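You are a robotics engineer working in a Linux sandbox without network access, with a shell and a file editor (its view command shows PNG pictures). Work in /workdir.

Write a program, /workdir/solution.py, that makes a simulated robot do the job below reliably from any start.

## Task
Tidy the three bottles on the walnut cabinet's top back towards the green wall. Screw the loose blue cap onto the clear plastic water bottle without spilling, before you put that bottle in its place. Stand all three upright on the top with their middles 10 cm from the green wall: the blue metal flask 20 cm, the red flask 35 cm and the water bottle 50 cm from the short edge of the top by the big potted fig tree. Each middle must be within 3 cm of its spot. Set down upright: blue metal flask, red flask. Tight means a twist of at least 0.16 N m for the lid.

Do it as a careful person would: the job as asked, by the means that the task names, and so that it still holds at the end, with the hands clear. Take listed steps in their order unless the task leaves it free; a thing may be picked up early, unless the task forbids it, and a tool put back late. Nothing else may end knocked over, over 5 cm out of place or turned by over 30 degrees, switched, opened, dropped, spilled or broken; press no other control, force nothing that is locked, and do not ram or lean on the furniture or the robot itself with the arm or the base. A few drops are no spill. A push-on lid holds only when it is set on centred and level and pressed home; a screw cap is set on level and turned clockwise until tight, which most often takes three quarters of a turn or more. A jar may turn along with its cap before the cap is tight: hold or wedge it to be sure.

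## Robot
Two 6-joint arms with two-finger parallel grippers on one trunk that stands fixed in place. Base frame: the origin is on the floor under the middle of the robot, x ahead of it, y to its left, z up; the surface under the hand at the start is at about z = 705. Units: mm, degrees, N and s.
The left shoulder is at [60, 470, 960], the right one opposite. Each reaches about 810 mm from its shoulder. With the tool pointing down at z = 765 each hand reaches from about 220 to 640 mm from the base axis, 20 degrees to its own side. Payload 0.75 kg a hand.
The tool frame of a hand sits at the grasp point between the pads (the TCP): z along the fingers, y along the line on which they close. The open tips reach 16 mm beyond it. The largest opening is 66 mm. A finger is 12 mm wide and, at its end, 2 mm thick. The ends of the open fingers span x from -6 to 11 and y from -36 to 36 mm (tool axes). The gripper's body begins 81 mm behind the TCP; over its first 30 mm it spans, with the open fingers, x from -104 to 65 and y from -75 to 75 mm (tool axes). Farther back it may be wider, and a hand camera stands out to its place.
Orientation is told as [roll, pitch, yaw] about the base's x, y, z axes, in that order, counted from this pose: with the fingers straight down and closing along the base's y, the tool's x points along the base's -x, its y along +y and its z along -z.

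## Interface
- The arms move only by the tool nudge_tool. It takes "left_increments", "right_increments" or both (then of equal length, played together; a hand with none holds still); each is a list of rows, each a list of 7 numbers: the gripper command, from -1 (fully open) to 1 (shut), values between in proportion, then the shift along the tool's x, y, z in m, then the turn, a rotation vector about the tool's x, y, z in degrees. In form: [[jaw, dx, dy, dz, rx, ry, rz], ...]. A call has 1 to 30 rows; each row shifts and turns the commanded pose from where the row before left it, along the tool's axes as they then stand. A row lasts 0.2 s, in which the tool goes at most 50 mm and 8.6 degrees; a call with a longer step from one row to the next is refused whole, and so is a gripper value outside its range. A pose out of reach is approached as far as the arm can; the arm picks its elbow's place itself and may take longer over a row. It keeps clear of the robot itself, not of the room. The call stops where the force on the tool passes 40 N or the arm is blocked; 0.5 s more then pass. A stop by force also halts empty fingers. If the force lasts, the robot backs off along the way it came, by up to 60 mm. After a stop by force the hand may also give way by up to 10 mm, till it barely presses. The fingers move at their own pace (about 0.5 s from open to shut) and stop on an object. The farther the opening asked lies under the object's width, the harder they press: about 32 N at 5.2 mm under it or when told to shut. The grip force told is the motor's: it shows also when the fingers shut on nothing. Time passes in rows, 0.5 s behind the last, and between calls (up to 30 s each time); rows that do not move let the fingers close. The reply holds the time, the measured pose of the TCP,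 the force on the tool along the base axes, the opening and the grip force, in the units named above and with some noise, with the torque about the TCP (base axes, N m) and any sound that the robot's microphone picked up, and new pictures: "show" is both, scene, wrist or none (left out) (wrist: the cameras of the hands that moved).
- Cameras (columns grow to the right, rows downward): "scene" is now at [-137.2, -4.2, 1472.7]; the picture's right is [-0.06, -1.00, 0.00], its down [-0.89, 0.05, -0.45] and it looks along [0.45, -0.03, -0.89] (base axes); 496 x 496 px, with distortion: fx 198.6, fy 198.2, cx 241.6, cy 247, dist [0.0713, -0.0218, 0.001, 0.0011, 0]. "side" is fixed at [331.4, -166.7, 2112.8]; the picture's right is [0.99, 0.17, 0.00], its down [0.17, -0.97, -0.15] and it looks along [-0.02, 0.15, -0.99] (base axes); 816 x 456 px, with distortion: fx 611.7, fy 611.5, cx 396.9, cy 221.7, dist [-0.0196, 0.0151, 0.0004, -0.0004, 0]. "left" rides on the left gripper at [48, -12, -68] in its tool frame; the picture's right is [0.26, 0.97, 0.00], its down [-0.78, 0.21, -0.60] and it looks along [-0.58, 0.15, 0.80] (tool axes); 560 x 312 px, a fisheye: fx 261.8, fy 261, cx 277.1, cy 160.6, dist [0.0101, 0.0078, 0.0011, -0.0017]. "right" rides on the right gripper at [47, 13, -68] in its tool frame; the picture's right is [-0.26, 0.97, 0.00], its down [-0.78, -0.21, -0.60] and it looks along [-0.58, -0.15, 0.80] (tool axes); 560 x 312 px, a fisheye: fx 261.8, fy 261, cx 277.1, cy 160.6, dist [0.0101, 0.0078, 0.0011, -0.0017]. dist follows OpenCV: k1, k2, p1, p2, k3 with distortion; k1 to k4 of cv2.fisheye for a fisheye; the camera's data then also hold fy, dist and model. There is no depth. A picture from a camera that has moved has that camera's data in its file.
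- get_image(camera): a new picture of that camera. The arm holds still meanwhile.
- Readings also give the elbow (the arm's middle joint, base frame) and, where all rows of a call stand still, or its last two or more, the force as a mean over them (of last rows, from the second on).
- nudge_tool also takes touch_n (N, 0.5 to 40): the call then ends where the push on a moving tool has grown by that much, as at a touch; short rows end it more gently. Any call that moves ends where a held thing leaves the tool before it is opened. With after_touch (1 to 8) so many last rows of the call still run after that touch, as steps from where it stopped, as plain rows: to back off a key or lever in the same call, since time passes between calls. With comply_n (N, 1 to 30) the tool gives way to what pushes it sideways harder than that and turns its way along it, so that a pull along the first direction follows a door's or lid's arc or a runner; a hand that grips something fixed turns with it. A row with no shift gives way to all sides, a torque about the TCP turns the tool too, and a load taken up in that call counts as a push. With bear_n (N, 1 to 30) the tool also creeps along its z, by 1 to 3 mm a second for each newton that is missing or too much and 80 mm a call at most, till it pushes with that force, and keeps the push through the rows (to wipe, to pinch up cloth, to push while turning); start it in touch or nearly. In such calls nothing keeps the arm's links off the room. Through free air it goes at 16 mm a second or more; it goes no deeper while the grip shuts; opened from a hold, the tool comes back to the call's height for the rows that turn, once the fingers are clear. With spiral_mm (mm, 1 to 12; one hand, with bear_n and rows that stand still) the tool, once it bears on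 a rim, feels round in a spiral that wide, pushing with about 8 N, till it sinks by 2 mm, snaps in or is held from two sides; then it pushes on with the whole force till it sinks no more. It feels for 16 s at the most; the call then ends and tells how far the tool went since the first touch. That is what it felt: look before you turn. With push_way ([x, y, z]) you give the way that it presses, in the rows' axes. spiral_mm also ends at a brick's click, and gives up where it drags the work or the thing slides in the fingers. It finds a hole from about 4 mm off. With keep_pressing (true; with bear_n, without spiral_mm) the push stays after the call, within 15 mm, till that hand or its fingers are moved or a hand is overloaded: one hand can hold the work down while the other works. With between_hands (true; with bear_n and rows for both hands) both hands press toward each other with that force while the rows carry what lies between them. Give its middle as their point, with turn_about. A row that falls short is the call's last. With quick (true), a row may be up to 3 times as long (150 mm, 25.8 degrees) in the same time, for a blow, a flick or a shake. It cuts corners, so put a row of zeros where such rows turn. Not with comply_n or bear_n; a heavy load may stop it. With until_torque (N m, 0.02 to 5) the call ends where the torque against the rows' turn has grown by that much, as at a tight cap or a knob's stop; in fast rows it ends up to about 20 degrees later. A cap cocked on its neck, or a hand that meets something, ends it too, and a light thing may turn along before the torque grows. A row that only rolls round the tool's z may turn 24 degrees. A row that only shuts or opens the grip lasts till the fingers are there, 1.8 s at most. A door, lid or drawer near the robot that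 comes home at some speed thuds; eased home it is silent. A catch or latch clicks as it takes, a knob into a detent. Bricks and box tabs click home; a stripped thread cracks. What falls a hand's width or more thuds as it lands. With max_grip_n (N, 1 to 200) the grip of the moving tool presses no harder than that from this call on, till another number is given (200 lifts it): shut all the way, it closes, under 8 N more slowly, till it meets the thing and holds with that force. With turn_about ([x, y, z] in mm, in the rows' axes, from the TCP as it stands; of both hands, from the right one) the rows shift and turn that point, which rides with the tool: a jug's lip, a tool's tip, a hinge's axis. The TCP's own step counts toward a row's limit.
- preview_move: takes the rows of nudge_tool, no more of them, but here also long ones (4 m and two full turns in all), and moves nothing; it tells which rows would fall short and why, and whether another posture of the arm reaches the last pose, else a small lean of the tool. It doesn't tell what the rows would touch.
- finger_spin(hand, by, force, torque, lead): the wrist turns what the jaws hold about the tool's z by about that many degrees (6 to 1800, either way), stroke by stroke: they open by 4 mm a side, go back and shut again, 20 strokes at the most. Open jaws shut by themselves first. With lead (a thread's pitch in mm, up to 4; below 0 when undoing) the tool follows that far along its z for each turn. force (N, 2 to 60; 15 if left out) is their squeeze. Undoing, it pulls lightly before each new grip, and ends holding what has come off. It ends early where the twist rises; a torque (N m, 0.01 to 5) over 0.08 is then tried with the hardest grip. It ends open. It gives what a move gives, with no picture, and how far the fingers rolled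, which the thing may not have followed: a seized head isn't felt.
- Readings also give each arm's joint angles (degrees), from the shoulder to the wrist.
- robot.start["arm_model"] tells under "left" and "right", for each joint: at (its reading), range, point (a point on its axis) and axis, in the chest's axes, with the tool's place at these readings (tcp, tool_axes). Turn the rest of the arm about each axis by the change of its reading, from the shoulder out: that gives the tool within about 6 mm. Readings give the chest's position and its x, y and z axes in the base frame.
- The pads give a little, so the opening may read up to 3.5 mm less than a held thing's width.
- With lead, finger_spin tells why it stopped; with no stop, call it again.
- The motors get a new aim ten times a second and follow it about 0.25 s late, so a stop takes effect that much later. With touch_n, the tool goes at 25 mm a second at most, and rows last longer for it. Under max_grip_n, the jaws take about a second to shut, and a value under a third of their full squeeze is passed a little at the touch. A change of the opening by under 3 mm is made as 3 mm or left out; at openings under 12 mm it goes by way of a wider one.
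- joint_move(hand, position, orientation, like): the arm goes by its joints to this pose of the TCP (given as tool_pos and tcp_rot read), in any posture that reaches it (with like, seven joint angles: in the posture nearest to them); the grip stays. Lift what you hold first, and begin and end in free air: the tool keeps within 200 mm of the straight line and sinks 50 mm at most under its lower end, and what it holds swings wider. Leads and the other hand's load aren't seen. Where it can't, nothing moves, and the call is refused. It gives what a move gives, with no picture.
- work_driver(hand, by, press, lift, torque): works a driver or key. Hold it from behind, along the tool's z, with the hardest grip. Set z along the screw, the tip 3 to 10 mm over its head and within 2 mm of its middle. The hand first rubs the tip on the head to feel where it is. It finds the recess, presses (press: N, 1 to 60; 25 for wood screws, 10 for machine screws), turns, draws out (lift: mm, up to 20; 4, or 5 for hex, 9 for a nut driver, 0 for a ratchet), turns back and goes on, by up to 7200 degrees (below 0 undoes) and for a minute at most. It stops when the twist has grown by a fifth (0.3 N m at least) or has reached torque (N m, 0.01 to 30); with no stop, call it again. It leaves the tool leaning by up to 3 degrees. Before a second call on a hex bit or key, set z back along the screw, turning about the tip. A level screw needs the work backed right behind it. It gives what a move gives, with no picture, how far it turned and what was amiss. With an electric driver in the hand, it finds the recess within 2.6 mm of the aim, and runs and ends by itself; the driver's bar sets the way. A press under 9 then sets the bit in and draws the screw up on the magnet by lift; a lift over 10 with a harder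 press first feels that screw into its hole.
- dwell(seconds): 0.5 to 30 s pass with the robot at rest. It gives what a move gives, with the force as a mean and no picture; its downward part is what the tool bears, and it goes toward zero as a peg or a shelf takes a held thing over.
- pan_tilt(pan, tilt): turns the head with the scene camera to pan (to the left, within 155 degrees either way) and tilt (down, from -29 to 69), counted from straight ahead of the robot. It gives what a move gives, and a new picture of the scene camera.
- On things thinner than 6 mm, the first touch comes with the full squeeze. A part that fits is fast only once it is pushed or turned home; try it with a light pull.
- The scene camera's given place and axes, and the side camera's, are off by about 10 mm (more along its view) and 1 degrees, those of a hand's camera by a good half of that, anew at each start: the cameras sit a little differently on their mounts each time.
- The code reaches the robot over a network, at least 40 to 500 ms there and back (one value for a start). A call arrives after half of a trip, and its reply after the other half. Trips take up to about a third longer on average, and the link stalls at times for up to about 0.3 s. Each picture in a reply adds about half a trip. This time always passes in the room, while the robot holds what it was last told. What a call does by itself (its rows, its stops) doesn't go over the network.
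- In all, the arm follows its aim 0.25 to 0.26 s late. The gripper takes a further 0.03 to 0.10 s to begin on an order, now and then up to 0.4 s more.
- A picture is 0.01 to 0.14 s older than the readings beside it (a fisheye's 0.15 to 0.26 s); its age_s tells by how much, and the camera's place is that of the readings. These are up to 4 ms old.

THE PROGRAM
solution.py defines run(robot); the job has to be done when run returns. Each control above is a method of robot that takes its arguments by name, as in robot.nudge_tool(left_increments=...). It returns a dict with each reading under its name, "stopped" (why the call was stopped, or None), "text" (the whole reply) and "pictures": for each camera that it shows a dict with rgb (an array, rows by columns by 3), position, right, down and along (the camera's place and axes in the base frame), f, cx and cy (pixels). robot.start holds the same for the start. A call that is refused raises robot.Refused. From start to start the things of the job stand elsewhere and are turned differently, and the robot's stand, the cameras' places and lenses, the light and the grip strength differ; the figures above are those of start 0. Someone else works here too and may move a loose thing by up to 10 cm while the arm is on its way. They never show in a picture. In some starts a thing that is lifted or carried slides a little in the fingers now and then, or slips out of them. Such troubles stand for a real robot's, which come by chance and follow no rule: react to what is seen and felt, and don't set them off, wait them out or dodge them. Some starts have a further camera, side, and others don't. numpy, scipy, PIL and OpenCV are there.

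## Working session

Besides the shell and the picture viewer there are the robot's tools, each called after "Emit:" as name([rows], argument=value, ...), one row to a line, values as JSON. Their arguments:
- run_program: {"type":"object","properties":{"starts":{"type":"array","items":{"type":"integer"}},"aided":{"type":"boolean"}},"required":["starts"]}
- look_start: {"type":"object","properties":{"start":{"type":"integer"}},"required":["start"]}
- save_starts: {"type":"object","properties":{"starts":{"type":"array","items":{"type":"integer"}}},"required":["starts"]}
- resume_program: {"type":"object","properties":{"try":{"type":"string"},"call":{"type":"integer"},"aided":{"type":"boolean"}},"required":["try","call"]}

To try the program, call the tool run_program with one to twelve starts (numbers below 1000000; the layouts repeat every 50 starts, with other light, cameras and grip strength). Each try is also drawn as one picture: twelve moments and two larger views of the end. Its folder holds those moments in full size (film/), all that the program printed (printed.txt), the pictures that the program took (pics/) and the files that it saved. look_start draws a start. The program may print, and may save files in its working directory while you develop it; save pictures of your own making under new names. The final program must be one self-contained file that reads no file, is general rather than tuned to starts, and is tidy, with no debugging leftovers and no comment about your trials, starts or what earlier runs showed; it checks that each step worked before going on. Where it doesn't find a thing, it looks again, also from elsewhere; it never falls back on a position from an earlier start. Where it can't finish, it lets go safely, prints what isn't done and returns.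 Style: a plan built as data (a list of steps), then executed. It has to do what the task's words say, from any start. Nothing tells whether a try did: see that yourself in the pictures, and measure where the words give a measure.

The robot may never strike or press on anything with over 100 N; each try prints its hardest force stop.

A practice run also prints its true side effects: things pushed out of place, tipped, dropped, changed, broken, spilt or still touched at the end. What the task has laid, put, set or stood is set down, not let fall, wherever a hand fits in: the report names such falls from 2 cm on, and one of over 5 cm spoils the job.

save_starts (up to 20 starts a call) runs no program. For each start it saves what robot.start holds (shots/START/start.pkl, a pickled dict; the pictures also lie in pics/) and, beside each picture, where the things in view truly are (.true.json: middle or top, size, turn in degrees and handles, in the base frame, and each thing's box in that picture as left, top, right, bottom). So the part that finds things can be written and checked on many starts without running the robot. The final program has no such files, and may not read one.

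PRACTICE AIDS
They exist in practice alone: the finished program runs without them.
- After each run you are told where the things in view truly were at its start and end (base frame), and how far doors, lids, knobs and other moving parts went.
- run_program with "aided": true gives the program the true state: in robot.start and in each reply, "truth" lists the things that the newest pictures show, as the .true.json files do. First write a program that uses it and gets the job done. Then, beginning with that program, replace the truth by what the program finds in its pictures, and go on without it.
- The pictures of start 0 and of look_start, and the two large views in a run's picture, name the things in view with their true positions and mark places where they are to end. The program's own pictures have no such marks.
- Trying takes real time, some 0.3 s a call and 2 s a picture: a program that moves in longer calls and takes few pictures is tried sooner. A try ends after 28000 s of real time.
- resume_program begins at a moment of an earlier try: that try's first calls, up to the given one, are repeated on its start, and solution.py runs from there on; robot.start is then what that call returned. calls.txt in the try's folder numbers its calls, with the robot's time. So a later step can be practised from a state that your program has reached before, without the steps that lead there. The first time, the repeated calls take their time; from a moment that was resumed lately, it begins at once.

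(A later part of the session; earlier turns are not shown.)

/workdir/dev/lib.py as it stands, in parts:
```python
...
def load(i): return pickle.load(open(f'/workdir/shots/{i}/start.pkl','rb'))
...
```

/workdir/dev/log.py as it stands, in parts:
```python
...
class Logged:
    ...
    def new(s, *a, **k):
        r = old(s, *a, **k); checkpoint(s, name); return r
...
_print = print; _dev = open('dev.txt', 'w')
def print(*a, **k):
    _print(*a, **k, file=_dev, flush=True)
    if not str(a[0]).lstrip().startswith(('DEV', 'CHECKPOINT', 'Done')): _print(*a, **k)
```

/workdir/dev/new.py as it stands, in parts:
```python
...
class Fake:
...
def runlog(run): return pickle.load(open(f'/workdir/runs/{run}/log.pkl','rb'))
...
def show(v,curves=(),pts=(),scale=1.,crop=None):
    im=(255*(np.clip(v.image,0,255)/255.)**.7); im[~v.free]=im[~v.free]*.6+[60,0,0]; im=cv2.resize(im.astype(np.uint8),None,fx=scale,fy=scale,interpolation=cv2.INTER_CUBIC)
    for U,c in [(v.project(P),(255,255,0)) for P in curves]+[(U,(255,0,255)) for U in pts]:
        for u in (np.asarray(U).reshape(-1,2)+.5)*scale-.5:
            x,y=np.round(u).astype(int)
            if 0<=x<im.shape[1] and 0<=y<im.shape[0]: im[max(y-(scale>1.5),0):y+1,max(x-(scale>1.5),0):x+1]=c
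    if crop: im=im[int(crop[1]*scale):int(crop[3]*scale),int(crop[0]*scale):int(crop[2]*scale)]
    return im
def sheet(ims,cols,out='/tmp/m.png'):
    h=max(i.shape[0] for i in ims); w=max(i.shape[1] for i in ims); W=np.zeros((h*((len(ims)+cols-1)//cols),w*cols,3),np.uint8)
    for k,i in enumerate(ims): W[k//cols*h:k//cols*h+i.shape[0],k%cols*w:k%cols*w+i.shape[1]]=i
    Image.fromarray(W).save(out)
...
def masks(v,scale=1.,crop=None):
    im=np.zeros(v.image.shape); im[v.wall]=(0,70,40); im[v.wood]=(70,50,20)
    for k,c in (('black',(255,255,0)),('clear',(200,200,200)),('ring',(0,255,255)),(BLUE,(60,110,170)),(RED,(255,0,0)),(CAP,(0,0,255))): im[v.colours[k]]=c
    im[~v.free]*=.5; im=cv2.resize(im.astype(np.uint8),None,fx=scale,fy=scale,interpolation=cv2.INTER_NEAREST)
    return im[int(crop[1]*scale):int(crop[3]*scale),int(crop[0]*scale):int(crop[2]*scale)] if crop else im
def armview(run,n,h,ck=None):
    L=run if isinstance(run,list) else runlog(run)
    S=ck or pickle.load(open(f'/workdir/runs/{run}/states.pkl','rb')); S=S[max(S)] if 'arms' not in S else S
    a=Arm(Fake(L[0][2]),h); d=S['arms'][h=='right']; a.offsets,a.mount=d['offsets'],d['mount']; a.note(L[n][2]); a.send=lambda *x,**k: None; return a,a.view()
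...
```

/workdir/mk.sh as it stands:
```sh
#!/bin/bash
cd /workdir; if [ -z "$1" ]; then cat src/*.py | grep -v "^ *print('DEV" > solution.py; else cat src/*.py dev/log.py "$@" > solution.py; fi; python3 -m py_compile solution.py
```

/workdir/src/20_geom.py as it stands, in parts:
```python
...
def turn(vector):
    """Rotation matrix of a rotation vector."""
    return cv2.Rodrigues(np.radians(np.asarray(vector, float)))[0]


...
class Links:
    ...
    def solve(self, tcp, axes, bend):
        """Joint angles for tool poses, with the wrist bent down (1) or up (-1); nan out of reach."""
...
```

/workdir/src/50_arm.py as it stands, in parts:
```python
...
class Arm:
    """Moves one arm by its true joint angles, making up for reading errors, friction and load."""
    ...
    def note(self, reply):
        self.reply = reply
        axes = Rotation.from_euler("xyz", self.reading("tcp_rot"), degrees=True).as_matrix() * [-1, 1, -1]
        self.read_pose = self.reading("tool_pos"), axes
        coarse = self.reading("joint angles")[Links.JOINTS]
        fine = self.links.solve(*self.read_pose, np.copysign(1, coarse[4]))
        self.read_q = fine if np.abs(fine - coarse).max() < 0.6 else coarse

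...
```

View /workdir/runs/030_start10/film.png

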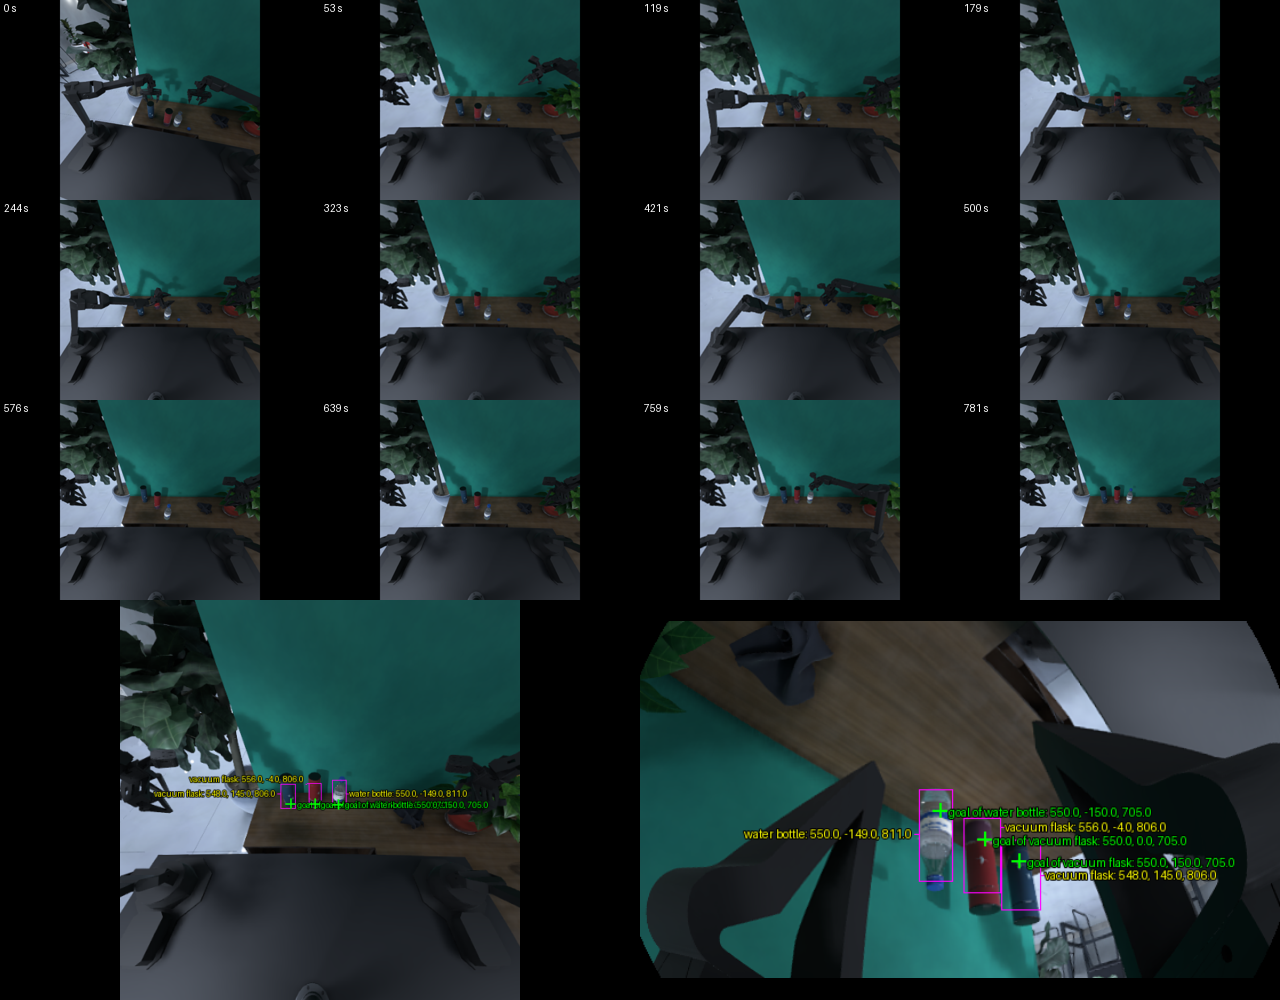

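```bash
cd /workdir; grep -n -E "DEV   down" runs/030_start10/dev.txt | sed -n 1,60p | cut -c1-200; sed -n 172,178p runs/030_start10/calls.txt | cut -c1-300
```

```text
13:DEV   down [340.5 -33.7 948.2] [ 0.4 -0.9 -1.4] [  5.9 -12.5   2.1]
14:DEV   down [340.5 -33.5 938.6] [-0.2  0.8  1.6] [-5.1  7.7 -3.7]
15:DEV   down [340.5 -33.3 929. ] [ 0.5  0.7 -1. ] [ 3.7 -7.2 -1.9]
16:DEV   down [340.5 -33.1 919.4] [-1.3  0.8  0.1] [-0.2 -3.  -0.8]
17:DEV   down [340.5 -32.9 909.8] [ 1.2  1.6 -0.2] [-4.6  6.9 -4.9]
18:DEV   down [340.5 -32.7 900.2] [1.1 0.4 0.3] [-3.3  8.8 -3.3]
19:DEV   down [339.5 -29.2 894.9] [ 1.5 -2.3  3. ] [-0.7  0.2 -1.9]
20:DEV   down [337.4 -26.2 889.3] [-0.2 -1.3  0.5] [ 1.1 -3.  -2.6]
21:DEV   down [335.2 -23.1 883.7] [ 0.8  0.1 -0.8] [-0.9  3.5 -3.7]
36:DEV   down [ 336.4 -119.2  926.5] [-0.1  0.3  1.8] [ 1.9 -5.8 -2.8]
37:DEV   down [ 338.  -118.9  913.8] [-0.5  0.3 -0.9] [ 4.1 -8.2 -5.4]
38:DEV   down [ 339.7 -118.6  901.1] [-0.2 -0.8 -1.7] [-0.9  2.4 -2.4]
39:DEV   down [ 341.3 -118.3  888.4] [ 0.5 -2.1  2. ] [ 4.4 -5.8 -3.4]
40:DEV   down [ 343.  -118.1  875.7] [-0.4 -0.6 -0.2] [-2.4  1.9 -1.8]
41:DEV   down [ 344.7 -117.8  863. ] [1.  1.6 1.3] [-3.7  5.6 -0.6]
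79:DEV   down [ 345.4 -119.6  921.7] [ 4.2 -3.5 10.3] [ 4.7 -7.7 -3.3]
87:DEV   down [ 344.9 -118.   921. ] [ 0.4 -2.7  7.3] [ 3.6 -5.6 -1.4]
97:DEV   down [ 344.1 -117.1  921.5] [-2.5  0.8 -2.8] [  3.8 -10.4  -3. ]
98:DEV   down [ 344.3 -117.2  906.9] [0.4 0.8 0.5] [ 2.3 -7.3 -4.1]
99:DEV   down [ 344.4 -117.4  892.3] [ 0.7  1.9 -2.5] [ 5.  -9.  -6.6]
100:DEV   down [ 344.5 -117.6  877.6] [ 0.2  1.1 -1.8] [ 5.6 -7.9 -6.4]
101:DEV   down [ 344.6 -117.8  863. ] [0.3 0.5 2.2] [ 3.9 -6.3 -4. ]
107:DEV   down [ 313.3 -231.3  735.1] [-0.  -0.4  0. ] [ 5.3  5.4 -3.4]
108:DEV   down [ 313.4 -231.2  727.1] [ 0.2 -0.7  0.9] [ 0.8  2.4 -1.1]
109:DEV   down [ 313.5 -231.1  719.1] [ 0.4 -0.4  0.6] [0.2 0.9 1.3]
110:DEV   down [ 313.5 -231.1  719.1] [ 0.4 -0.4  0.6] [ 0.  -0.4  1.7]
154:DEV   down [395.8 144.5 948.9] [-0.9  0.7  0.1] [-4.2  3.2 -5.7]
155:DEV   down [395.9 144.6 939.1] [-2.4  1.5 -2.7] [-2.8  2.6 -4.2]
156:DEV   down [396.  144.7 929.2] [ 0.4 -0.5 -1.2] [-2.4  1.1 -6.8]
157:DEV   down [396.1 144.8 919.3] [ 0.5 -0.5  0.5] [ 1.8 -3.5 -1.1]
158:DEV   down [396.2 145.  909.4] [-0.4  1.2  0.1] [-1.5  1.8 -4.8]
159:DEV   down [396.3 145.1 899.5] [-1.4  1.6  0.8] [-4.9  2.4 -3.6]
160:DEV   down [391.6 149.7 891.7] [-0.1 -1.9 -0.2] [ 1.2 -2.9 -6.4]
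161:DEV   down [388.4 152.8 883. ] [ 0.1  1.4 -1.2] [ 0.4  0.5 -6.5]
178:DEV   down [590.4 127.9 948.6] [ 1.2 -1.4 -2.2] [ 7.2 -5.2  1.1]
179:DEV   down [590.3 127.8 939.1] [-0.7 -1.3  0.3] [-4.1  3.  -3.1]
180:DEV   down [590.3 127.6 929.7] [-0.7  0.2  0.2] [-9.9  7.5 -2.9]
181:DEV   down [590.2 127.5 920.3] [-0.6 -0.2 -2.3] [ 0.7 -1.  -3.7]
182:DEV   down [590.2 127.4 910.8] [-1.4  0.6  0.5] [-8.9  5.2 -3.8]
183:DEV   down [590.1 127.3 901.4] [-2.2 -1.3 -1.4] [-2.2  1.  -2.2]
184:DEV   down [584.4 129.6 892.4] [ 1.3 -0.4 -0.6] [-7.4  4.4 -3.2]
185:DEV   down [580.9 133.3 884.9] [ 1.8  0.9 -2.1] [ 1.4  0.7 -3.2]
202:DEV   down [476.5   8.9 944.1] [ 0.4 -0.8 -2.6] [-5.4 -3.6 -3.5]
203:DEV   down [476.4   9.  934.9] [-0.2 -0.5 -2.5] [ 5.   3.5 -0.5]
204:DEV   down [476.3   9.1 925.8] [-0.6  0.7  0.1] [-10.2  -8.2  -3.9]
205:DEV   down [476.2   9.2 916.6] [0.2 0.7 2.3] [-8.9 -8.1 -3.2]
206:DEV   down [476.1   9.3 907.4] [-0.5  0.6 -1.6] [ 7.4  7.2 -0.4]
207:DEV   down [476.    9.5 898.3] [0.  0.5 0.4] [-10.4  -7.8  -3.3]
208:DEV   down [476.4   6.1 893.1] [-0.5  1.   1.1] [ 3.4  4.2 -0.1]
209:DEV   down [476.8   2.3 887.4] [ 0.2 -0.1 -0.4] [-1.1 -1.  -1.5]
210:DEV   down [477.2  -1.5 881.8] [0.2 0.8 0.1] [-1.2 -1.6 -2.4]
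228:DEV   down [ 343.3 -109.3  939. ] [-0.5 -2.  -1.7] [-3.4 -3.1 -4.9]
229:DEV   down [ 343.1 -109.8  931.3] [ 0.1 -1.  -0.5] [-3.8 -5.8 -4.7]
230:DEV   down [ 342.9 -110.3  923.7] [ 0.6 -0.3  0.1] [-2.  -3.3 -3.2]
231:DEV   down [ 342.7 -110.7  916. ] [ 0.5  0.4 -0.5] [-3.  -6.7 -4.8]
232:DEV   down [ 342.7 -110.7  916. ] [1.3 1.2 0.4] [ 0.8  2.3 -3.4]
172 309.9 s nudge_tool
173 311.3 s nudge_tool
174 312.1 s nudge_tool
175 313.7 s nudge_tool
176 315.6 s nudge_tool
177 317.6 s nudge_tool
178 323.2 s nudge_tool
```

```bash
cd /workdir; for s in 12 13; do echo == $s; grep -E "DEV (twist|far|hover|  peck|hold|station)" runs/030_start$s/dev.txt | cut -c1-230; done
```

```text
== 12
DEV station [369.2 -80.9] -61 ['cap', 'red flask'] 0.93
DEV station [369.2 -80.9] -61 ['red flask'] 0.06
DEV station [369.2 -80.9] -61 [] -0.92
DEV hold 51.0 [-0.6 -0.5  0. ] [ 5.  -6.9  0.4]
DEV measure cap [0.82] 66 70 [0.25, 0.15, 0.38]; DEV measure neck ring [0.77] 76 80 [0.33, 0.14, 1.08]; DEV far #160 [-2.1 -0.6 18.6] [367.9 -81.4 705.2]
DEV measure cap [0.7] 63 64 [0.27, 0.17, 0.38]; DEV measure neck ring [0.61] 41 52 [0.19, 0.16, 0.2]; DEV hover #170 [367.5 -81.8 705.2] offset [0. 0. 0.] drift [0. 0. 0.] at [  1.2   1.8 219. ]
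DEV   peck [  2.7  -1.4 209.6] [3.9 4.  4.6]
DEV   peck [  3.7  -0.3 209.4] [ 5.9  5.3 12. ]
DEV twist q6 -136.5 lag 0.69 Mz 0.11 Fz 14.4 [372.6 -81.8 914.7]
DEV twist q6 -131.2 lag 0.39 Mz 0.16 Fz 12.8 [372.8 -81.8 914.8]
DEV twist q6 -126.2 lag 0.39 Mz 0.07 Fz 12.3 [372.8 -81.8 915. ]
DEV twist q6 -111.0 lag 0.18 Mz 0.08 Fz 7.9 [372.2 -82.4 914.6]
DEV twist q6 -95.9 lag 0.17 Mz 0.09 Fz 10.0 [372.2 -82.2 914.6]
DEV twist q6 -81.1 lag 0.26 Mz 0.10 Fz 10.7 [372.9 -82.2 914.8]
DEV twist q6 -66.1 lag 0.35 Mz 0.15 Fz 9.5 [373.3 -82.2 914.7]
DEV twist q6 -61.1 lag 0.35 Mz 0.10 Fz 13.2 [373.5 -82.3 914.7]
DEV twist q6 -46.1 lag 0.24 Mz 0.11 Fz 12.5 [373.8 -83.3 914.8]
DEV twist q6 -30.8 lag 0.15 Mz 0.07 Fz 11.2 [373.2 -83.4 914.6]
DEV twist q6 -15.7 lag 0.06 Mz 0.08 Fz 13.8 [372.9 -82.1 914.6]
DEV twist q6 -0.5 lag 0.18 Mz 0.04 Fz 7.0 [372.  -81.3 914.4]
DEV twist q6 14.7 lag 0.19 Mz 0.02 Fz 3.9 [370.6 -80.6 912.4]
DEV twist q6 29.4 lag 0.49 Mz 0.01 Fz 4.0 [370.4 -81.4 911.9]
DEV twist q6 44.7 lag 0.29 Mz 0.03 Fz 0.3 [370.2 -82.1 910.2]
DEV twist q6 60.0 lag 0.07 Mz 0.01 Fz -2.3 [369.6 -82.7 908.2]
DEV twist q6 74.7 lag 0.36 Mz 0.03 Fz 1.1 [369.2 -83.1 908. ]
DEV twist q6 89.7 lag 0.35 Mz 0.05 Fz 2.4 [368.8 -83.5 907.8]
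DEV twist q6 104.7 lag 0.35 Mz 0.05 Fz 1.2 [368.9 -83.5 907.5]
DEV twist q6 119.7 lag 0.34 Mz 0.07 Fz 2.7 [368.6 -83.4 907.4]
DEV twist q6 134.7 lag 0.35 Mz 0.04 Fz -3.8 [368.1 -83.2 907.3]
DEV twist q6 149.5 lag 0.45 Mz 0.12 Fz 2.8 [367.6 -83.2 907.2]
DEV twist q6 154.6 lag 0.36 Mz 0.07 Fz 1.7 [367.5 -82.7 907.1]
DEV twist q6 169.3 lag 0.57 Mz 0.10 Fz 5.7 [367.3 -82.8 906.8]
DEV twist q6 -150.0 lag -0.31 Mz -0.01 Fz -1.8 [369.5 -83.3 903.8]
DEV twist q6 -145.8 lag 0.59 Mz 0.11 Fz 4.1 [369.1 -81.2 904.3]
DEV twist q6 -140.7 lag 0.48 Mz 0.09 Fz 7.3 [369.2 -81.2 904.2]
DEV twist q6 -125.4 lag 0.18 Mz 0.07 Fz 6.6 [370.1 -80.8 904.1]
DEV twist q6 -110.3 lag 0.18 Mz 0.11 Fz 8.7 [370.3 -80.7 903.7]
DEV twist q6 -95.5 lag 0.27 Mz 0.11 Fz 10.9 [370.2 -81.1 903.6]
DEV twist q6 -80.2 lag 0.06 Mz 0.10 Fz 9.3 [370.8 -80.9 903.4]
DEV twist q6 -65.4 lag 0.16 Mz 0.13 Fz 11.2 [370.4 -81.3 903.2]
DEV twist q6 -50.3 lag 0.16 Mz 0.09 Fz 11.1 [370.5 -81.1 903.1]
DEV twist q6 -35.4 lag 0.36 Mz 0.08 Fz 10.7 [370.4 -81.4 903. ]
DEV twist q6 -20.4 lag 0.47 Mz 0.18 Fz 12.1 [370.2 -80.8 902.6]
DEV twist q6 -15.5 lag 0.57 Mz 0.25 Fz 9.2 [370.1 -80.9 902.5]
DEV twist q6 -10.9 lag 0.97 Mz 0.31 Fz 8.2 [370.2 -81.  902.6]
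DEV twist q6 -5.9 lag 1.08 Mz 0.24 Fz 9.3 [369.5 -80.9 902.3]
DEV twist q6 -0.9 lag 1.08 Mz 0.41 Fz 10.4 [369.5 -80.9 902.3]
DEV twist q6 3.0 lag 2.18 Mz 0.60 Fz 8.8 [369.3 -81.1 902.3]
== 13
DEV station [372.2 -89.5] -61 ['red flask'] -0.0
DEV station [372.2 -89.5] -57 [] -0.98
DEV hold 52.4 [-0.8 -0.3  0.8] [-1.3  3.1  1. ]
DEV measure cap [0.97] 54 58 [0.33, 0.18, 0.5]; DEV measure neck ring [0.98] 78 80 [0.41, 0.15, 1.17]; DEV far #120 [-1.4 -1.4 19.9] [368.2 -89.9 705.5]
DEV measure cap [0.95] 54 56 [0.34, 0.2, 0.48]; DEV measure neck ring [0.55] 44 45 [0.18, 0.2, 0.2]; DEV hover #130 [367.9 -90.1 705.5] offset [0. 0. 0.] drift [0. 0. 0.] at [  0.5   0.2 215.9]
DEV   peck [  1.9  -0.4 209. ] [4.6 4.9 1.1]
DEV   peck [  2.7   0.6 209. ] [7.6 8.7 8.2]
DEV twist q6 -135.0 lag 0.29 Mz 0.04 Fz 5.4 [371.7 -89.7 914.5]
DEV twist q6 -119.9 lag 0.09 Mz 0.03 Fz 8.7 [372.5 -89.7 914.4]
DEV twist q6 -105.1 lag 0.39 Mz 0.11 Fz 4.1 [372.6 -89.8 914.4]
DEV twist q6 -90.0 lag 0.09 Mz 0.01 Fz 11.5 [373.6 -90.1 914.6]
DEV twist q6 -75.0 lag 0.08 Mz 0.10 Fz 4.3 [374.2 -90.2 914.7]
DEV twist q6 -60.0 lag 0.18 Mz 0.06 Fz 8.5 [374.2 -91.  914.7]
DEV twist q6 -45.1 lag 0.27 Mz 0.09 Fz 4.0 [373.8 -91.8 914.7]
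DEV twist q6 -29.7 lag -0.03 Mz 0.07 Fz 6.1 [372.9 -91.4 914.9]
DEV twist q6 -14.8 lag 0.17 Mz 0.06 Fz 0.1 [372.3 -89.7 914.8]
DEV twist q6 0.2 lag 0.18 Mz 0.04 Fz 2.5 [372.3 -89.7 914.4]
DEV twist q6 15.3 lag 0.18 Mz 0.01 Fz 5.2 [371.8 -89.9 914.3]
DEV twist q6 30.6 lag -0.01 Mz -0.01 Fz 3.1 [371.6 -89.6 914.3]
DEV twist q6 45.7 lag -0.01 Mz 0.00 Fz -2.2 [371.3 -90.  913.7]
DEV twist q6 60.7 lag -0.01 Mz -0.01 Fz 0.7 [370.9 -90.2 913.3]
DEV twist q6 75.4 lag 0.28 Mz 0.10 Fz -3.3 [369.9 -91.  912.5]
DEV twist q6 90.3 lag 0.28 Mz 0.05 Fz 1.2 [369.6 -91.  912.6]
DEV twist q6 105.2 lag 0.37 Mz 0.04 Fz 3.3 [369.4 -90.7 912.3]
DEV twist q6 120.0 lag 0.57 Mz 0.06 Fz 3.1 [369.3 -90.5 912.1]
DEV twist q6 135.0 lag 0.57 Mz 0.08 Fz 3.5 [369.3 -90.3 912. ]
DEV twist q6 150.3 lag 0.27 Mz 0.07 Fz 5.4 [369.2 -89.5 911.7]
DEV twist q6 165.0 lag 0.47 Mz 0.00 Fz 0.5 [368.8 -89.2 911.4]
DEV twist q6 -149.8 lag -0.22 Mz -0.02 Fz -0.9 [369.3 -91.8 907.4]
DEV twist q6 -135.3 lag 0.38 Mz 0.03 Fz 0.3 [367.9 -89.1 907.4]
DEV twist q6 -120.3 lag 0.48 Mz 0.09 Fz -1.0 [368.4 -88.8 907.2]
DEV twist q6 -105.4 lag 0.48 Mz 0.07 Fz -1.7 [369.4 -88.5 906.9]
DEV twist q6 -90.3 lag 0.38 Mz 0.05 Fz 5.3 [370.  -88.4 906.7]
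DEV twist q6 -75.4 lag 0.57 Mz 0.11 Fz 5.3 [370.6 -88.5 906.5]
DEV twist q6 -70.1 lag 0.27 Mz 0.10 Fz 2.8 [370.2 -88.7 906.4]
DEV twist q6 -54.9 lag 0.07 Mz 0.04 Fz 9.3 [370.2 -88.9 906.2]
DEV twist q6 -39.8 lag 0.07 Mz 0.04 Fz 9.0 [370.3 -89.1 906.1]
DEV twist q6 -24.9 lag 0.17 Mz 0.05 Fz 8.1 [370.5 -89.1 905.9]
DEV twist q6 -9.8 lag 0.17 Mz 0.04 Fz 5.7 [370.4 -89.4 905.8]
DEV twist q6 5.3 lag 0.18 Mz 0.07 Fz -0.5 [370.2 -89.7 905.9]
DEV twist q6 20.2 lag 0.28 Mz 0.08 Fz 5.1 [370.  -90.  905.7]
DEV twist q6 35.2 lag 0.28 Mz 0.10 Fz -0.4 [369.6 -90.1 905.6]
DEV twist q6 50.0 lag 0.48 Mz 0.04 Fz 0.5 [369.4 -90.2 905.5]
DEV twist q6 65.0 lag 0.48 Mz 0.05 Fz 0.6 [369.2 -90.2 905.4]
DEV twist q6 80.1 lag 0.38 Mz 0.10 Fz -0.5 [368.7 -90.3 905.3]
DEV twist q6 94.9 lag 0.57 Mz 0.12 Fz 0.6 [368.3 -90.2 905.1]
DEV twist q6 100.1 lag 0.37 Mz 0.09 Fz 2.6 [368.3 -90.2 905.1]
DEV twist q6 113.9 lag 1.57 Mz 0.31 Fz -0.2 [367.7 -90.1 905. ]
DEV twist q6 119.0 lag 1.47 Mz 0.34 Fz 6.7 [368.  -89.8 904.9]
DEV twist q6 123.8 lag 1.67 Mz 0.37 Fz 2.7 [368.  -89.5 904.6]
DEV twist q6 128.2 lag 2.27 Mz 0.54 Fz 2.6 [367.8 -89.5 904.6]
```

```bash
cd /workdir; cat > /tmp/a.py <<'E'
exec(open('/workdir/dev/new.py').read())
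L=runlog('030_start10'); S=pickle.load(open('/workdir/runs/030_start10/states.pkl','rb')); S=S[max(S)]
ims=[]
for n in (101,129,141,174):
    a,v=armview(L,n,'left',S); ims+= [show(v),masks(v)]
sheet(ims,2)
for n in list(range(161,163))+list(range(168,177))+list(range(189,195)):
    name,k,r=L[n]
    if name=='nudge_tool': print(n,[ (x,len(y)) for x,y in k.items() if 'incr' in x], r['left_joint angles'], r['left_tool_pos'], r['left_force'], [l for l in r['text'].split('\n') if not l.startswith(('left_','right_','chest','head','t:'))])
E
python3 /tmp/a.py
```

```text
161 [('left_increments', 4)] [1.8, -37.4, 0.0, 117.8, 5.3, 96.7, -61.9] [230.7, 446.1, 1086.1] [-2.2, 1.6, -3.6] ["left joints allow a turn about the tool's z of: [110.0, -230.0]"]
162 [('left_increments', 25)] [60.6, -15.9, 0.0, 114.7, 9.7, 1.8, -9.5] [288.6, 61.7, 1182.1] [-3.4, 4.1, -2.7] ["left hand out of reach, approached as far as the arm can: row 14 (row 14: the arm can't take that pose from this posture; short by 15.0 mm and 5.0 degrees)", "left joints allow a turn about the tool's z of: [230.0, -290.0]"]
168 [('left_increments', 25)] [61.8, 31.2, 0.0, 90.1, -27.0, -28.8, 15.5] [331.8, -129.4, 1012.1] [0.2, -1.6, 0.2] ["left joints allow a turn about the tool's z of: [190.0, -160.0]"]
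170 [('left_increments', 1)] [61.8, 31.2, 0.0, 90.1, -27.0, -28.8, 15.5] [331.8, -129.4, 1012.0] [0.6, 0.2, 0.3] ["left joints allow a turn about the tool's z of: [190.0, -160.0]"]
171 [('left_increments', 9)] [61.9, 40.8, 0.0, 91.4, -21.1, -38.2, 8.7] [330.7, -130.4, 926.3] [-4.0, 8.5, -1.2] ["left joints allow a turn about the tool's z of: [180.0, -160.0]"]
172 [('left_increments', 4)] [61.9, 40.8, 0.0, 92.1, -21.7, -38.5, 9.6] [327.8, -128.5, 922.1] [-2.5, 4.3, -4.3] ["left joints allow a turn about the tool's z of: [180.0, -160.0]"]
173 [('left_increments', 4)] [61.7, 40.5, 0.0, 92.9, -22.0, -38.8, 9.4] [327.0, -125.7, 920.9] [-2.6, 5.2, -3.5] ["left joints allow a turn about the tool's z of: [180.0, -160.0]"]
174 [('left_increments', 1)] [61.7, 40.5, 0.0, 92.8, -22.0, -38.7, 9.4] [327.2, -125.9, 921.3] [-2.9, 3.8, -5.0] ["left joints allow a turn about the tool's z of: [180.0, -160.0]"]
175 [('left_increments', 5)] [61.5, 42.2, 0.0, 91.4, -21.6, -40.2, 8.7] [330.8, -129.3, 916.8] [4.7, -7.7, -3.3] ["left joints allow a turn about the tool's z of: [180.0, -160.0]"]
176 [('left_increments', 7)] [61.5, 39.2, 0.0, 90.9, -22.8, -36.7, 10.3] [333.1, -131.2, 943.1] [-1.8, 4.4, -1.5] ["left joints allow a turn about the tool's z of: [180.0, -160.0]"]
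189 [('left_increments', 1)] [61.8, 40.2, 0.0, 93.4, -21.5, -38.8, 8.9] [326.5, -124.0, 920.5] [-0.9, 4.4, -1.1] ["left joints allow a turn about the tool's z of: [180.0, -160.0]"]
190 [('left_increments', 5)] [61.8, 41.9, 0.0, 92.5, -21.5, -40.6, 8.4] [326.4, -126.8, 913.2] [3.6, -5.6, -1.4] ["left joints allow a turn about the tool's z of: [180.0, -160.0]"]
191 [('left_increments', 7)] [61.8, 38.8, 0.0, 93.3, -22.8, -37.6, 9.8] [325.3, -125.1, 932.9] [-2.1, 5.1, -2.1] ["left joints allow a turn about the tool's z of: [180.0, -160.0]"]
192 [('left_increments', 7)] [61.7, 31.8, 0.0, 90.8, -26.5, -30.2, 14.4] [331.7, -128.2, 1005.3] [3.0, -7.3, -0.7] ["left joints allow a turn about the tool's z of: [190.0, -160.0]"]
193 [('left_increments', 25)] [61.2, -15.9, 0.0, 117.2, 7.1, -1.0, -7.1] [284.9, 62.4, 1170.3] [5.6, -9.2, 1.9] ["left hand out of reach, approached as far as the arm can: row 11 (row 11: the arm can't take that pose from this posture; short by 7.0 mm and 2.0 degrees)", "left joints allow a turn about the tool's z of: [240.0, -300.0]"]
194 [('left_increments', 19)] [2.5, -38.7, 0.0, 119.4, 4.8, 96.5, -60.6] [223.9, 446.1, 1081.2] [-5.9, -2.4, -7.1] ["left joints allow a turn about the tool's z of: [110.0, -230.0]"]
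```

View /tmp/m.png

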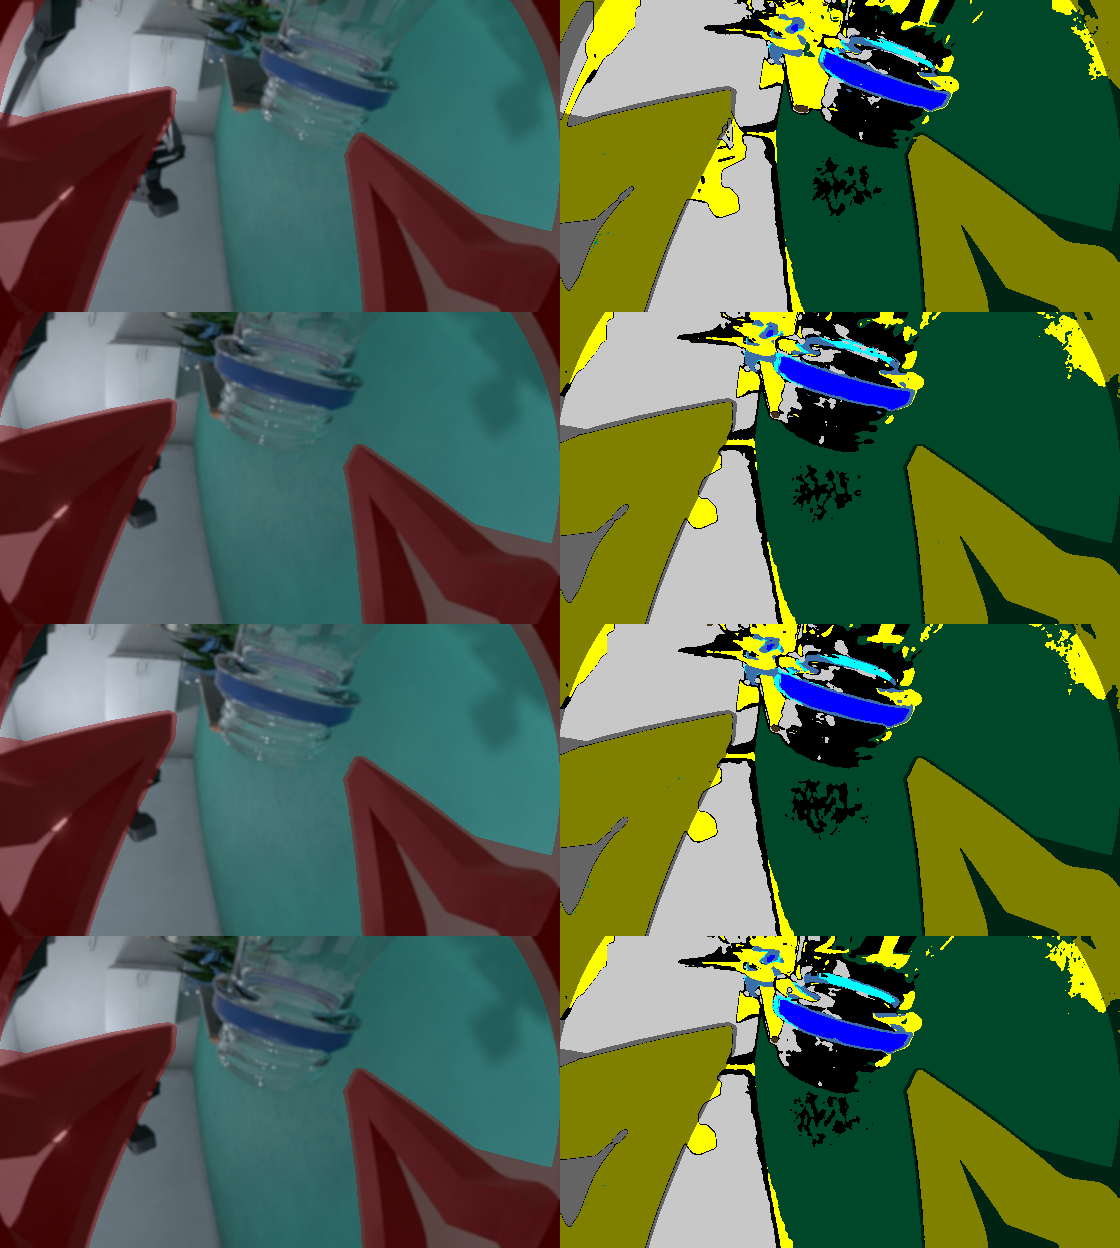

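```bash
cd /workdir; cat > /tmp/a.py <<'E'
exec(open('/workdir/dev/new.py').read())
import glob
for run in sorted(glob.glob('/workdir/runs/02[569]_*')+glob.glob('/workdir/runs/030_*')):
    run=run.split('/')[-1]
    try: L=runlog(run)
    except Exception as e: continue
    a=Arm(Fake(L[0][2]),'left'); cmd=a.read_pose; prev=a.read_q
    for n,(name,k,r) in enumerate(L):
        if name!='nudge_tool' or 'left_increments' not in k: continue
        qs=[]
        for row in k['left_increments']:
            cmd=cmd[0]+cmd[1]@np.array(row[1:4])*1000, cmd[1]@turn(row[4:]); 
            q=a.links.solve(*cmd,1)
            if abs(q[3])>90: q=a.links.solve(*cmd,-1)
            qs.append(q)
        a.note(r); qs=np.array(qs); bad='out of reach' in r['text']
        if bad or np.abs(qs[:,4]).min()<8:
            i=np.abs(qs[:,4]).argmin()
            print(run,n,'BAD' if bad else 'ok ',i+1,qs[max(i-1,0):i+2,4].round(1),qs[max(i-1,0):i+2,3].round(1), re.findall(r'row \d+',r['text'])[:1] if bad else '', a.read_q[3:].round(1) if bad else '')
        if bad or r['stopped']: cmd=a.read_pose
E
sed -i '1a import re' /tmp/a.py; python3 /tmp/a.py
```

```text
025_start3 111 ok  13 [ 8.   0.5 -6.9] [-0.1  0.  -0. ]  
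025_start3 194 ok  10 [-9.  -1.8  5.4] [0.2 0.3 0.3]  
026_start1 188 ok  13 [10.8  3.5 -3.8] [-0.4  0.1  0.1]  
026_start1 195 ok  10 [-3.6  3.6 10.8] [0. 0. 0.]  
026_start1 200 ok  13 [10.4  3.2 -4.1] [-0.4  0.   0. ]  
026_start1 207 ok  10 [-3.7  3.5 10.7] [0.1 0.1 0.1]  
026_start1 212 ok  13 [10.5  3.2 -4.1] [-0.2  0.1  0.1]  
026_start1 219 ok  9 [-10.6  -3.3   3.9] [ 0.  -0.1 -0.1]  
026_start1 224 BAD 13 [10.3  3.1 -4.2] [-0.2 -0.1 -0.1] ['row 14'] [-9.7  1.   9.4]
026_start1 225 BAD 1 [10.3 19.9] [-15.  -15.7] ['row 19'] [ 10.7 125.2 -59.5]
026_start1 226 BAD 3 [147.4   nan   nan] [48.3  nan  nan] ['row 1'] [ 11.5 125.9 -60.3]
026_start1 227 BAD 3 [149.4   nan   nan] [55. nan nan] ['row 1'] [ 11.5 125.9 -60.2]
026_start16 116 ok  14 [ 6.3 -1.1 -8.5] [-0.  0.  0.]  
026_start16 190 ok  12 [-4.5  2.8 10. ] [-0.1 -0.1 -0.1]  
026_start24 130 ok  14 [ 5.3 -2.  -9.2] [ 0. -0. -0.]  
026_start24 209 ok  12 [-9.2 -2.   5.2] [0.4 0.6 0.6]  
029_start1 124 ok  13 [10.2  2.9 -4.4] [-0.5 -0.  -0. ]  
029_start1 205 ok  10 [-4.6  2.7 10.1] [-0.2 -0.2 -0.2]  
029_start2 120 ok  14 [  4.4  -3.  -10.4] [ 0. -0. -0.]  
029_start2 239 ok  10 [-9.9 -2.5  4.9] [-0.1  0.1  0.1]  
029_start4 165 ok  14 [ 6.6  3.  -4.2] [-0.4 -0.  -0. ]  
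029_start4 243 ok  10 [-4.5  2.7  9.9] [0.5 0.5 0.5]  
029_start5 82 ok  14 [ 9.   1.7 -5.6] [-0.2 -0.   0. ]  
029_start5 173 ok  11 [-5.2  2.1  9.4] [-0. -0. -0.]  
029_start6 118 ok  14 [  4.6  -2.9 -10.4] [-0.  0.  0.]  
029_start6 169 ok  12 [-5.9  1.3  8.5] [0.1 0.1 0.1]  
029_start6 174 ok  14 [ 8.1  0.9 -6.3] [0.  0.1 0.1]  
029_start6 250 ok  12 [-6.   1.2  8.4] [0. 0. 0.]  
029_start7 147 ok  14 [  4.1  -3.1 -10.4] [-0.3 -0.3 -0.3]  
029_start7 223 ok  10 [-3.8  3.5 10.7] [0.7 0.7 0.7]  
030_start10 96 ok  14 [ 6.1  2.4 -5. ] [-0.2  0.2  0.2]  
030_start10 120 ok  12 [-5.3  2.   9.4] [0.4 0.4 0.4]  
030_start10 125 ok  14 [ 6.7  3.  -4.3] [0.5 0.4 0.4]  
030_start10 132 ok  10 [-10.7  -3.4   4. ] [0.6 0.4 0.4]  
030_start10 137 ok  13 [10.3  3.  -4.4] [0.3 0.4 0.4]  
030_start10 144 ok  10 [-10.6  -3.2   4.1] [0.5 0.7 0.7]  
030_start10 149 ok  13 [10.4  3.  -4.4] [0.9 0.7 0.7]  
030_start10 157 ok  10 [-10.1  -2.7   4.6] [0.6 0.5 0.5]  
030_start10 162 BAD 13 [10.5  3.1 -4.2] [0.4 0.5 0.5] ['row 14'] [ 9.7  1.8 -9.5]
030_start10 163 ok  1 [ 1.  -6.9] [10.1  5.2]  
030_start10 168 ok  13 [ 9.4  2.2 -5.1] [0.4 0.5 0.5]  
030_start10 178 ok  10 [-10.8  -3.5   3.8] [-0.1 -0.2 -0.2]  
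030_start10 183 ok  13 [ 9.2  1.9 -5.4] [-0.3 -0.2 -0.2]  
030_start10 193 BAD 11 [-3.9  3.4 10.7] [-0. -0. -0.] ['row 11'] [ 7.1 -1.  -7.1]
030_start10 194 ok  5 [-6.1  1.4  8.9] [-0. -0. -0.]  
030_start10 199 ok  13 [10.6  3.2 -4.2] [-0.2 -0.  -0. ]  
030_start10 286 ok  11 [-4.1  3.2 10.6] [0.4 0.4 0.4]  
030_start11 126 ok  14 [ 6.4 -0.8 -7.9] [0.1 0.1 0.1]  
030_start11 200 ok  10 [-8.2 -1.   6.2] [-0.3  0.1  0.1]  
030_start12 124 ok  13 [10.1  2.6 -4.8] [-0.1 -0.2 -0.2]  
030_start12 225 ok  11 [-4.4  3.1 10.6] [-0.1 -0.1 -0.1]  
030_start13 89 ok  14 [ 5.5 -1.9 -9.2] [0. 0. 0.]  
030_start13 189 ok  10 [-8.8 -1.5  5.9] [0.2 0.2 0.2]  
030_start8 79 ok  12 [10.9  3.4 -4. ] [-0.1  0.  -0. ]  
030_start8 161 ok  12 [-4.4  3.1 10.5] [0.1 0.1 0.1]  
030_start9 121 ok  12 [ 6.9 -0.4 -7.6] [-0.1 -0.  -0. ]  
030_start9 213 ok  12 [-7.   0.3  7.7] [0.8 0.6 0.6]  
```

```bash
cd /workdir; cat > dev/y1.py <<'E'
def run(robot):
    L = pickle.load(open('/workdir/runs/030_start10/log.pkl', 'rb'))
    rows = L[162][1]['left_increments']
    r = robot.preview_move(left_increments=rows); _print({k: v for k, v in r.items()})
    r = robot.nudge_tool(left_increments=rows[:12]); _print(r['left_joint angles'], r['text'][-300:])
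    spin = np.array(rows[13][4:]); shift = np.array(rows[13][1:4]); _print(rows[12:15])
    for quick in (False,):
      for size in (1.15, 1.0, 0.85, 0.7, 0.5):
        out = []
        for phase in np.arange(0.1, 1.01, 0.1):
            rr = [[-1, *map(float, shift * s), *map(float, spin * s)] for s in [phase * size] + [size] * int(3 / size)]
            t = robot.preview_move(left_increments=rr)['text']
            out.append('X' if "short by" in t else '.')
        _print(size, ''.join(out), t[:200])
E
./mk.sh dev/y1.py
```

```text
(no output)
```

Emit:
resume_program(try="030_start10", call=161)

```text
start 10: the program ran to its end; ended at 293 s after 52 calls; force stops 0; side effects: none; picture: runs/031_start10/film.png
truly, at the start (base frame, mm): vacuum flask middle [375.0, 163.0, 806.0], turned -78.0 degrees; narrow walnut top top [460.0, 18.0, 705.0], turned -90.0 degrees; vacuum flask middle [324.0, -11.0, 806.0], turned 157.0 degrees; water bottle middle [336.0, -109.0, 811.0], turned -16.0 degrees; flask cap middle [375.0, 163.0, 906.0], turned -78.0 degrees; flask cap middle [324.0, -11.0, 906.0], turned 157.0 degrees; lid middle [309.0, -230.0, 711.0], turned -90.0 degrees
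truly, at the end (base frame, mm): vacuum flask middle [375.0, 163.0, 806.0], turned -78.0 degrees; narrow walnut top top [460.0, 18.0, 705.0], turned -90.0 degrees; vacuum flask middle [470.0, -7.0, 806.0], turned 168.0 degrees; water bottle middle [336.0, -109.0, 811.0], turned -16.0 degrees; flask cap middle [375.0, 163.0, 906.0], turned -78.0 degrees; flask cap middle [470.0, -7.0, 906.0], turned 168.0 degrees; lid middle [309.0, -230.0, 711.0], turned -90.0 degrees; dark cloth middle [454.0, -553.0, 721.0], its own corners [[433.0, -533.0, 706.0], [383.0, -590.0, 721.0], [511.0, -660.0, 706.0], [513.0, -513.0, 706.0]], 37% lying open
{'stopped': None, 'text': 'every row is in reach', 'every row is in reach': '', 'pictures': {}}
[59.8, -15.4, 0.0, 114.8, 7.2, 11.0, -6.9] orce: 0.0
right_joint angles: [2.7, -37.9, 0.0, 117.0, 7.0, 95.3, -56.5]
right_elbow: [-77.0, -476.1, 1233.0]
left joints allow a turn about the tool's z of: [170.0, -180.0]
chest position: [0.1, -0.0, 960.0]
chest axes: [[1.0, 0.0, 0.0], [0.0, 1.0, 0.0], [0.0, 0.0, 1.0]]
head pan, tilt: [0.0, 48.0]
[[-1.0, -0.026843420331245614, 0.0008027633376915263, -0.007615455791814399, -0.08281710039276412, -7.79769869532701, 0.16492830778200504], [-1.0, -0.025694302625134356, 1.735160315764538e-05, -0.0016589455302927869, -0.004989397600546795, -7.388313961576083, -4.0173925665578706e-17], [-1.0, -0.025694302625134252, 1.7351603157661647e-05, -0.0016589455302927466, -0.004989397600546999, -7.388313961576067, -4.0604621295064316e-16]]
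1.15 .......... every row is in reach
1.0 .......... every row is in reach
0.85 .......... every row is in reach
0.7 .......... every row is in reach
0.5 .......... every row is in reach
```

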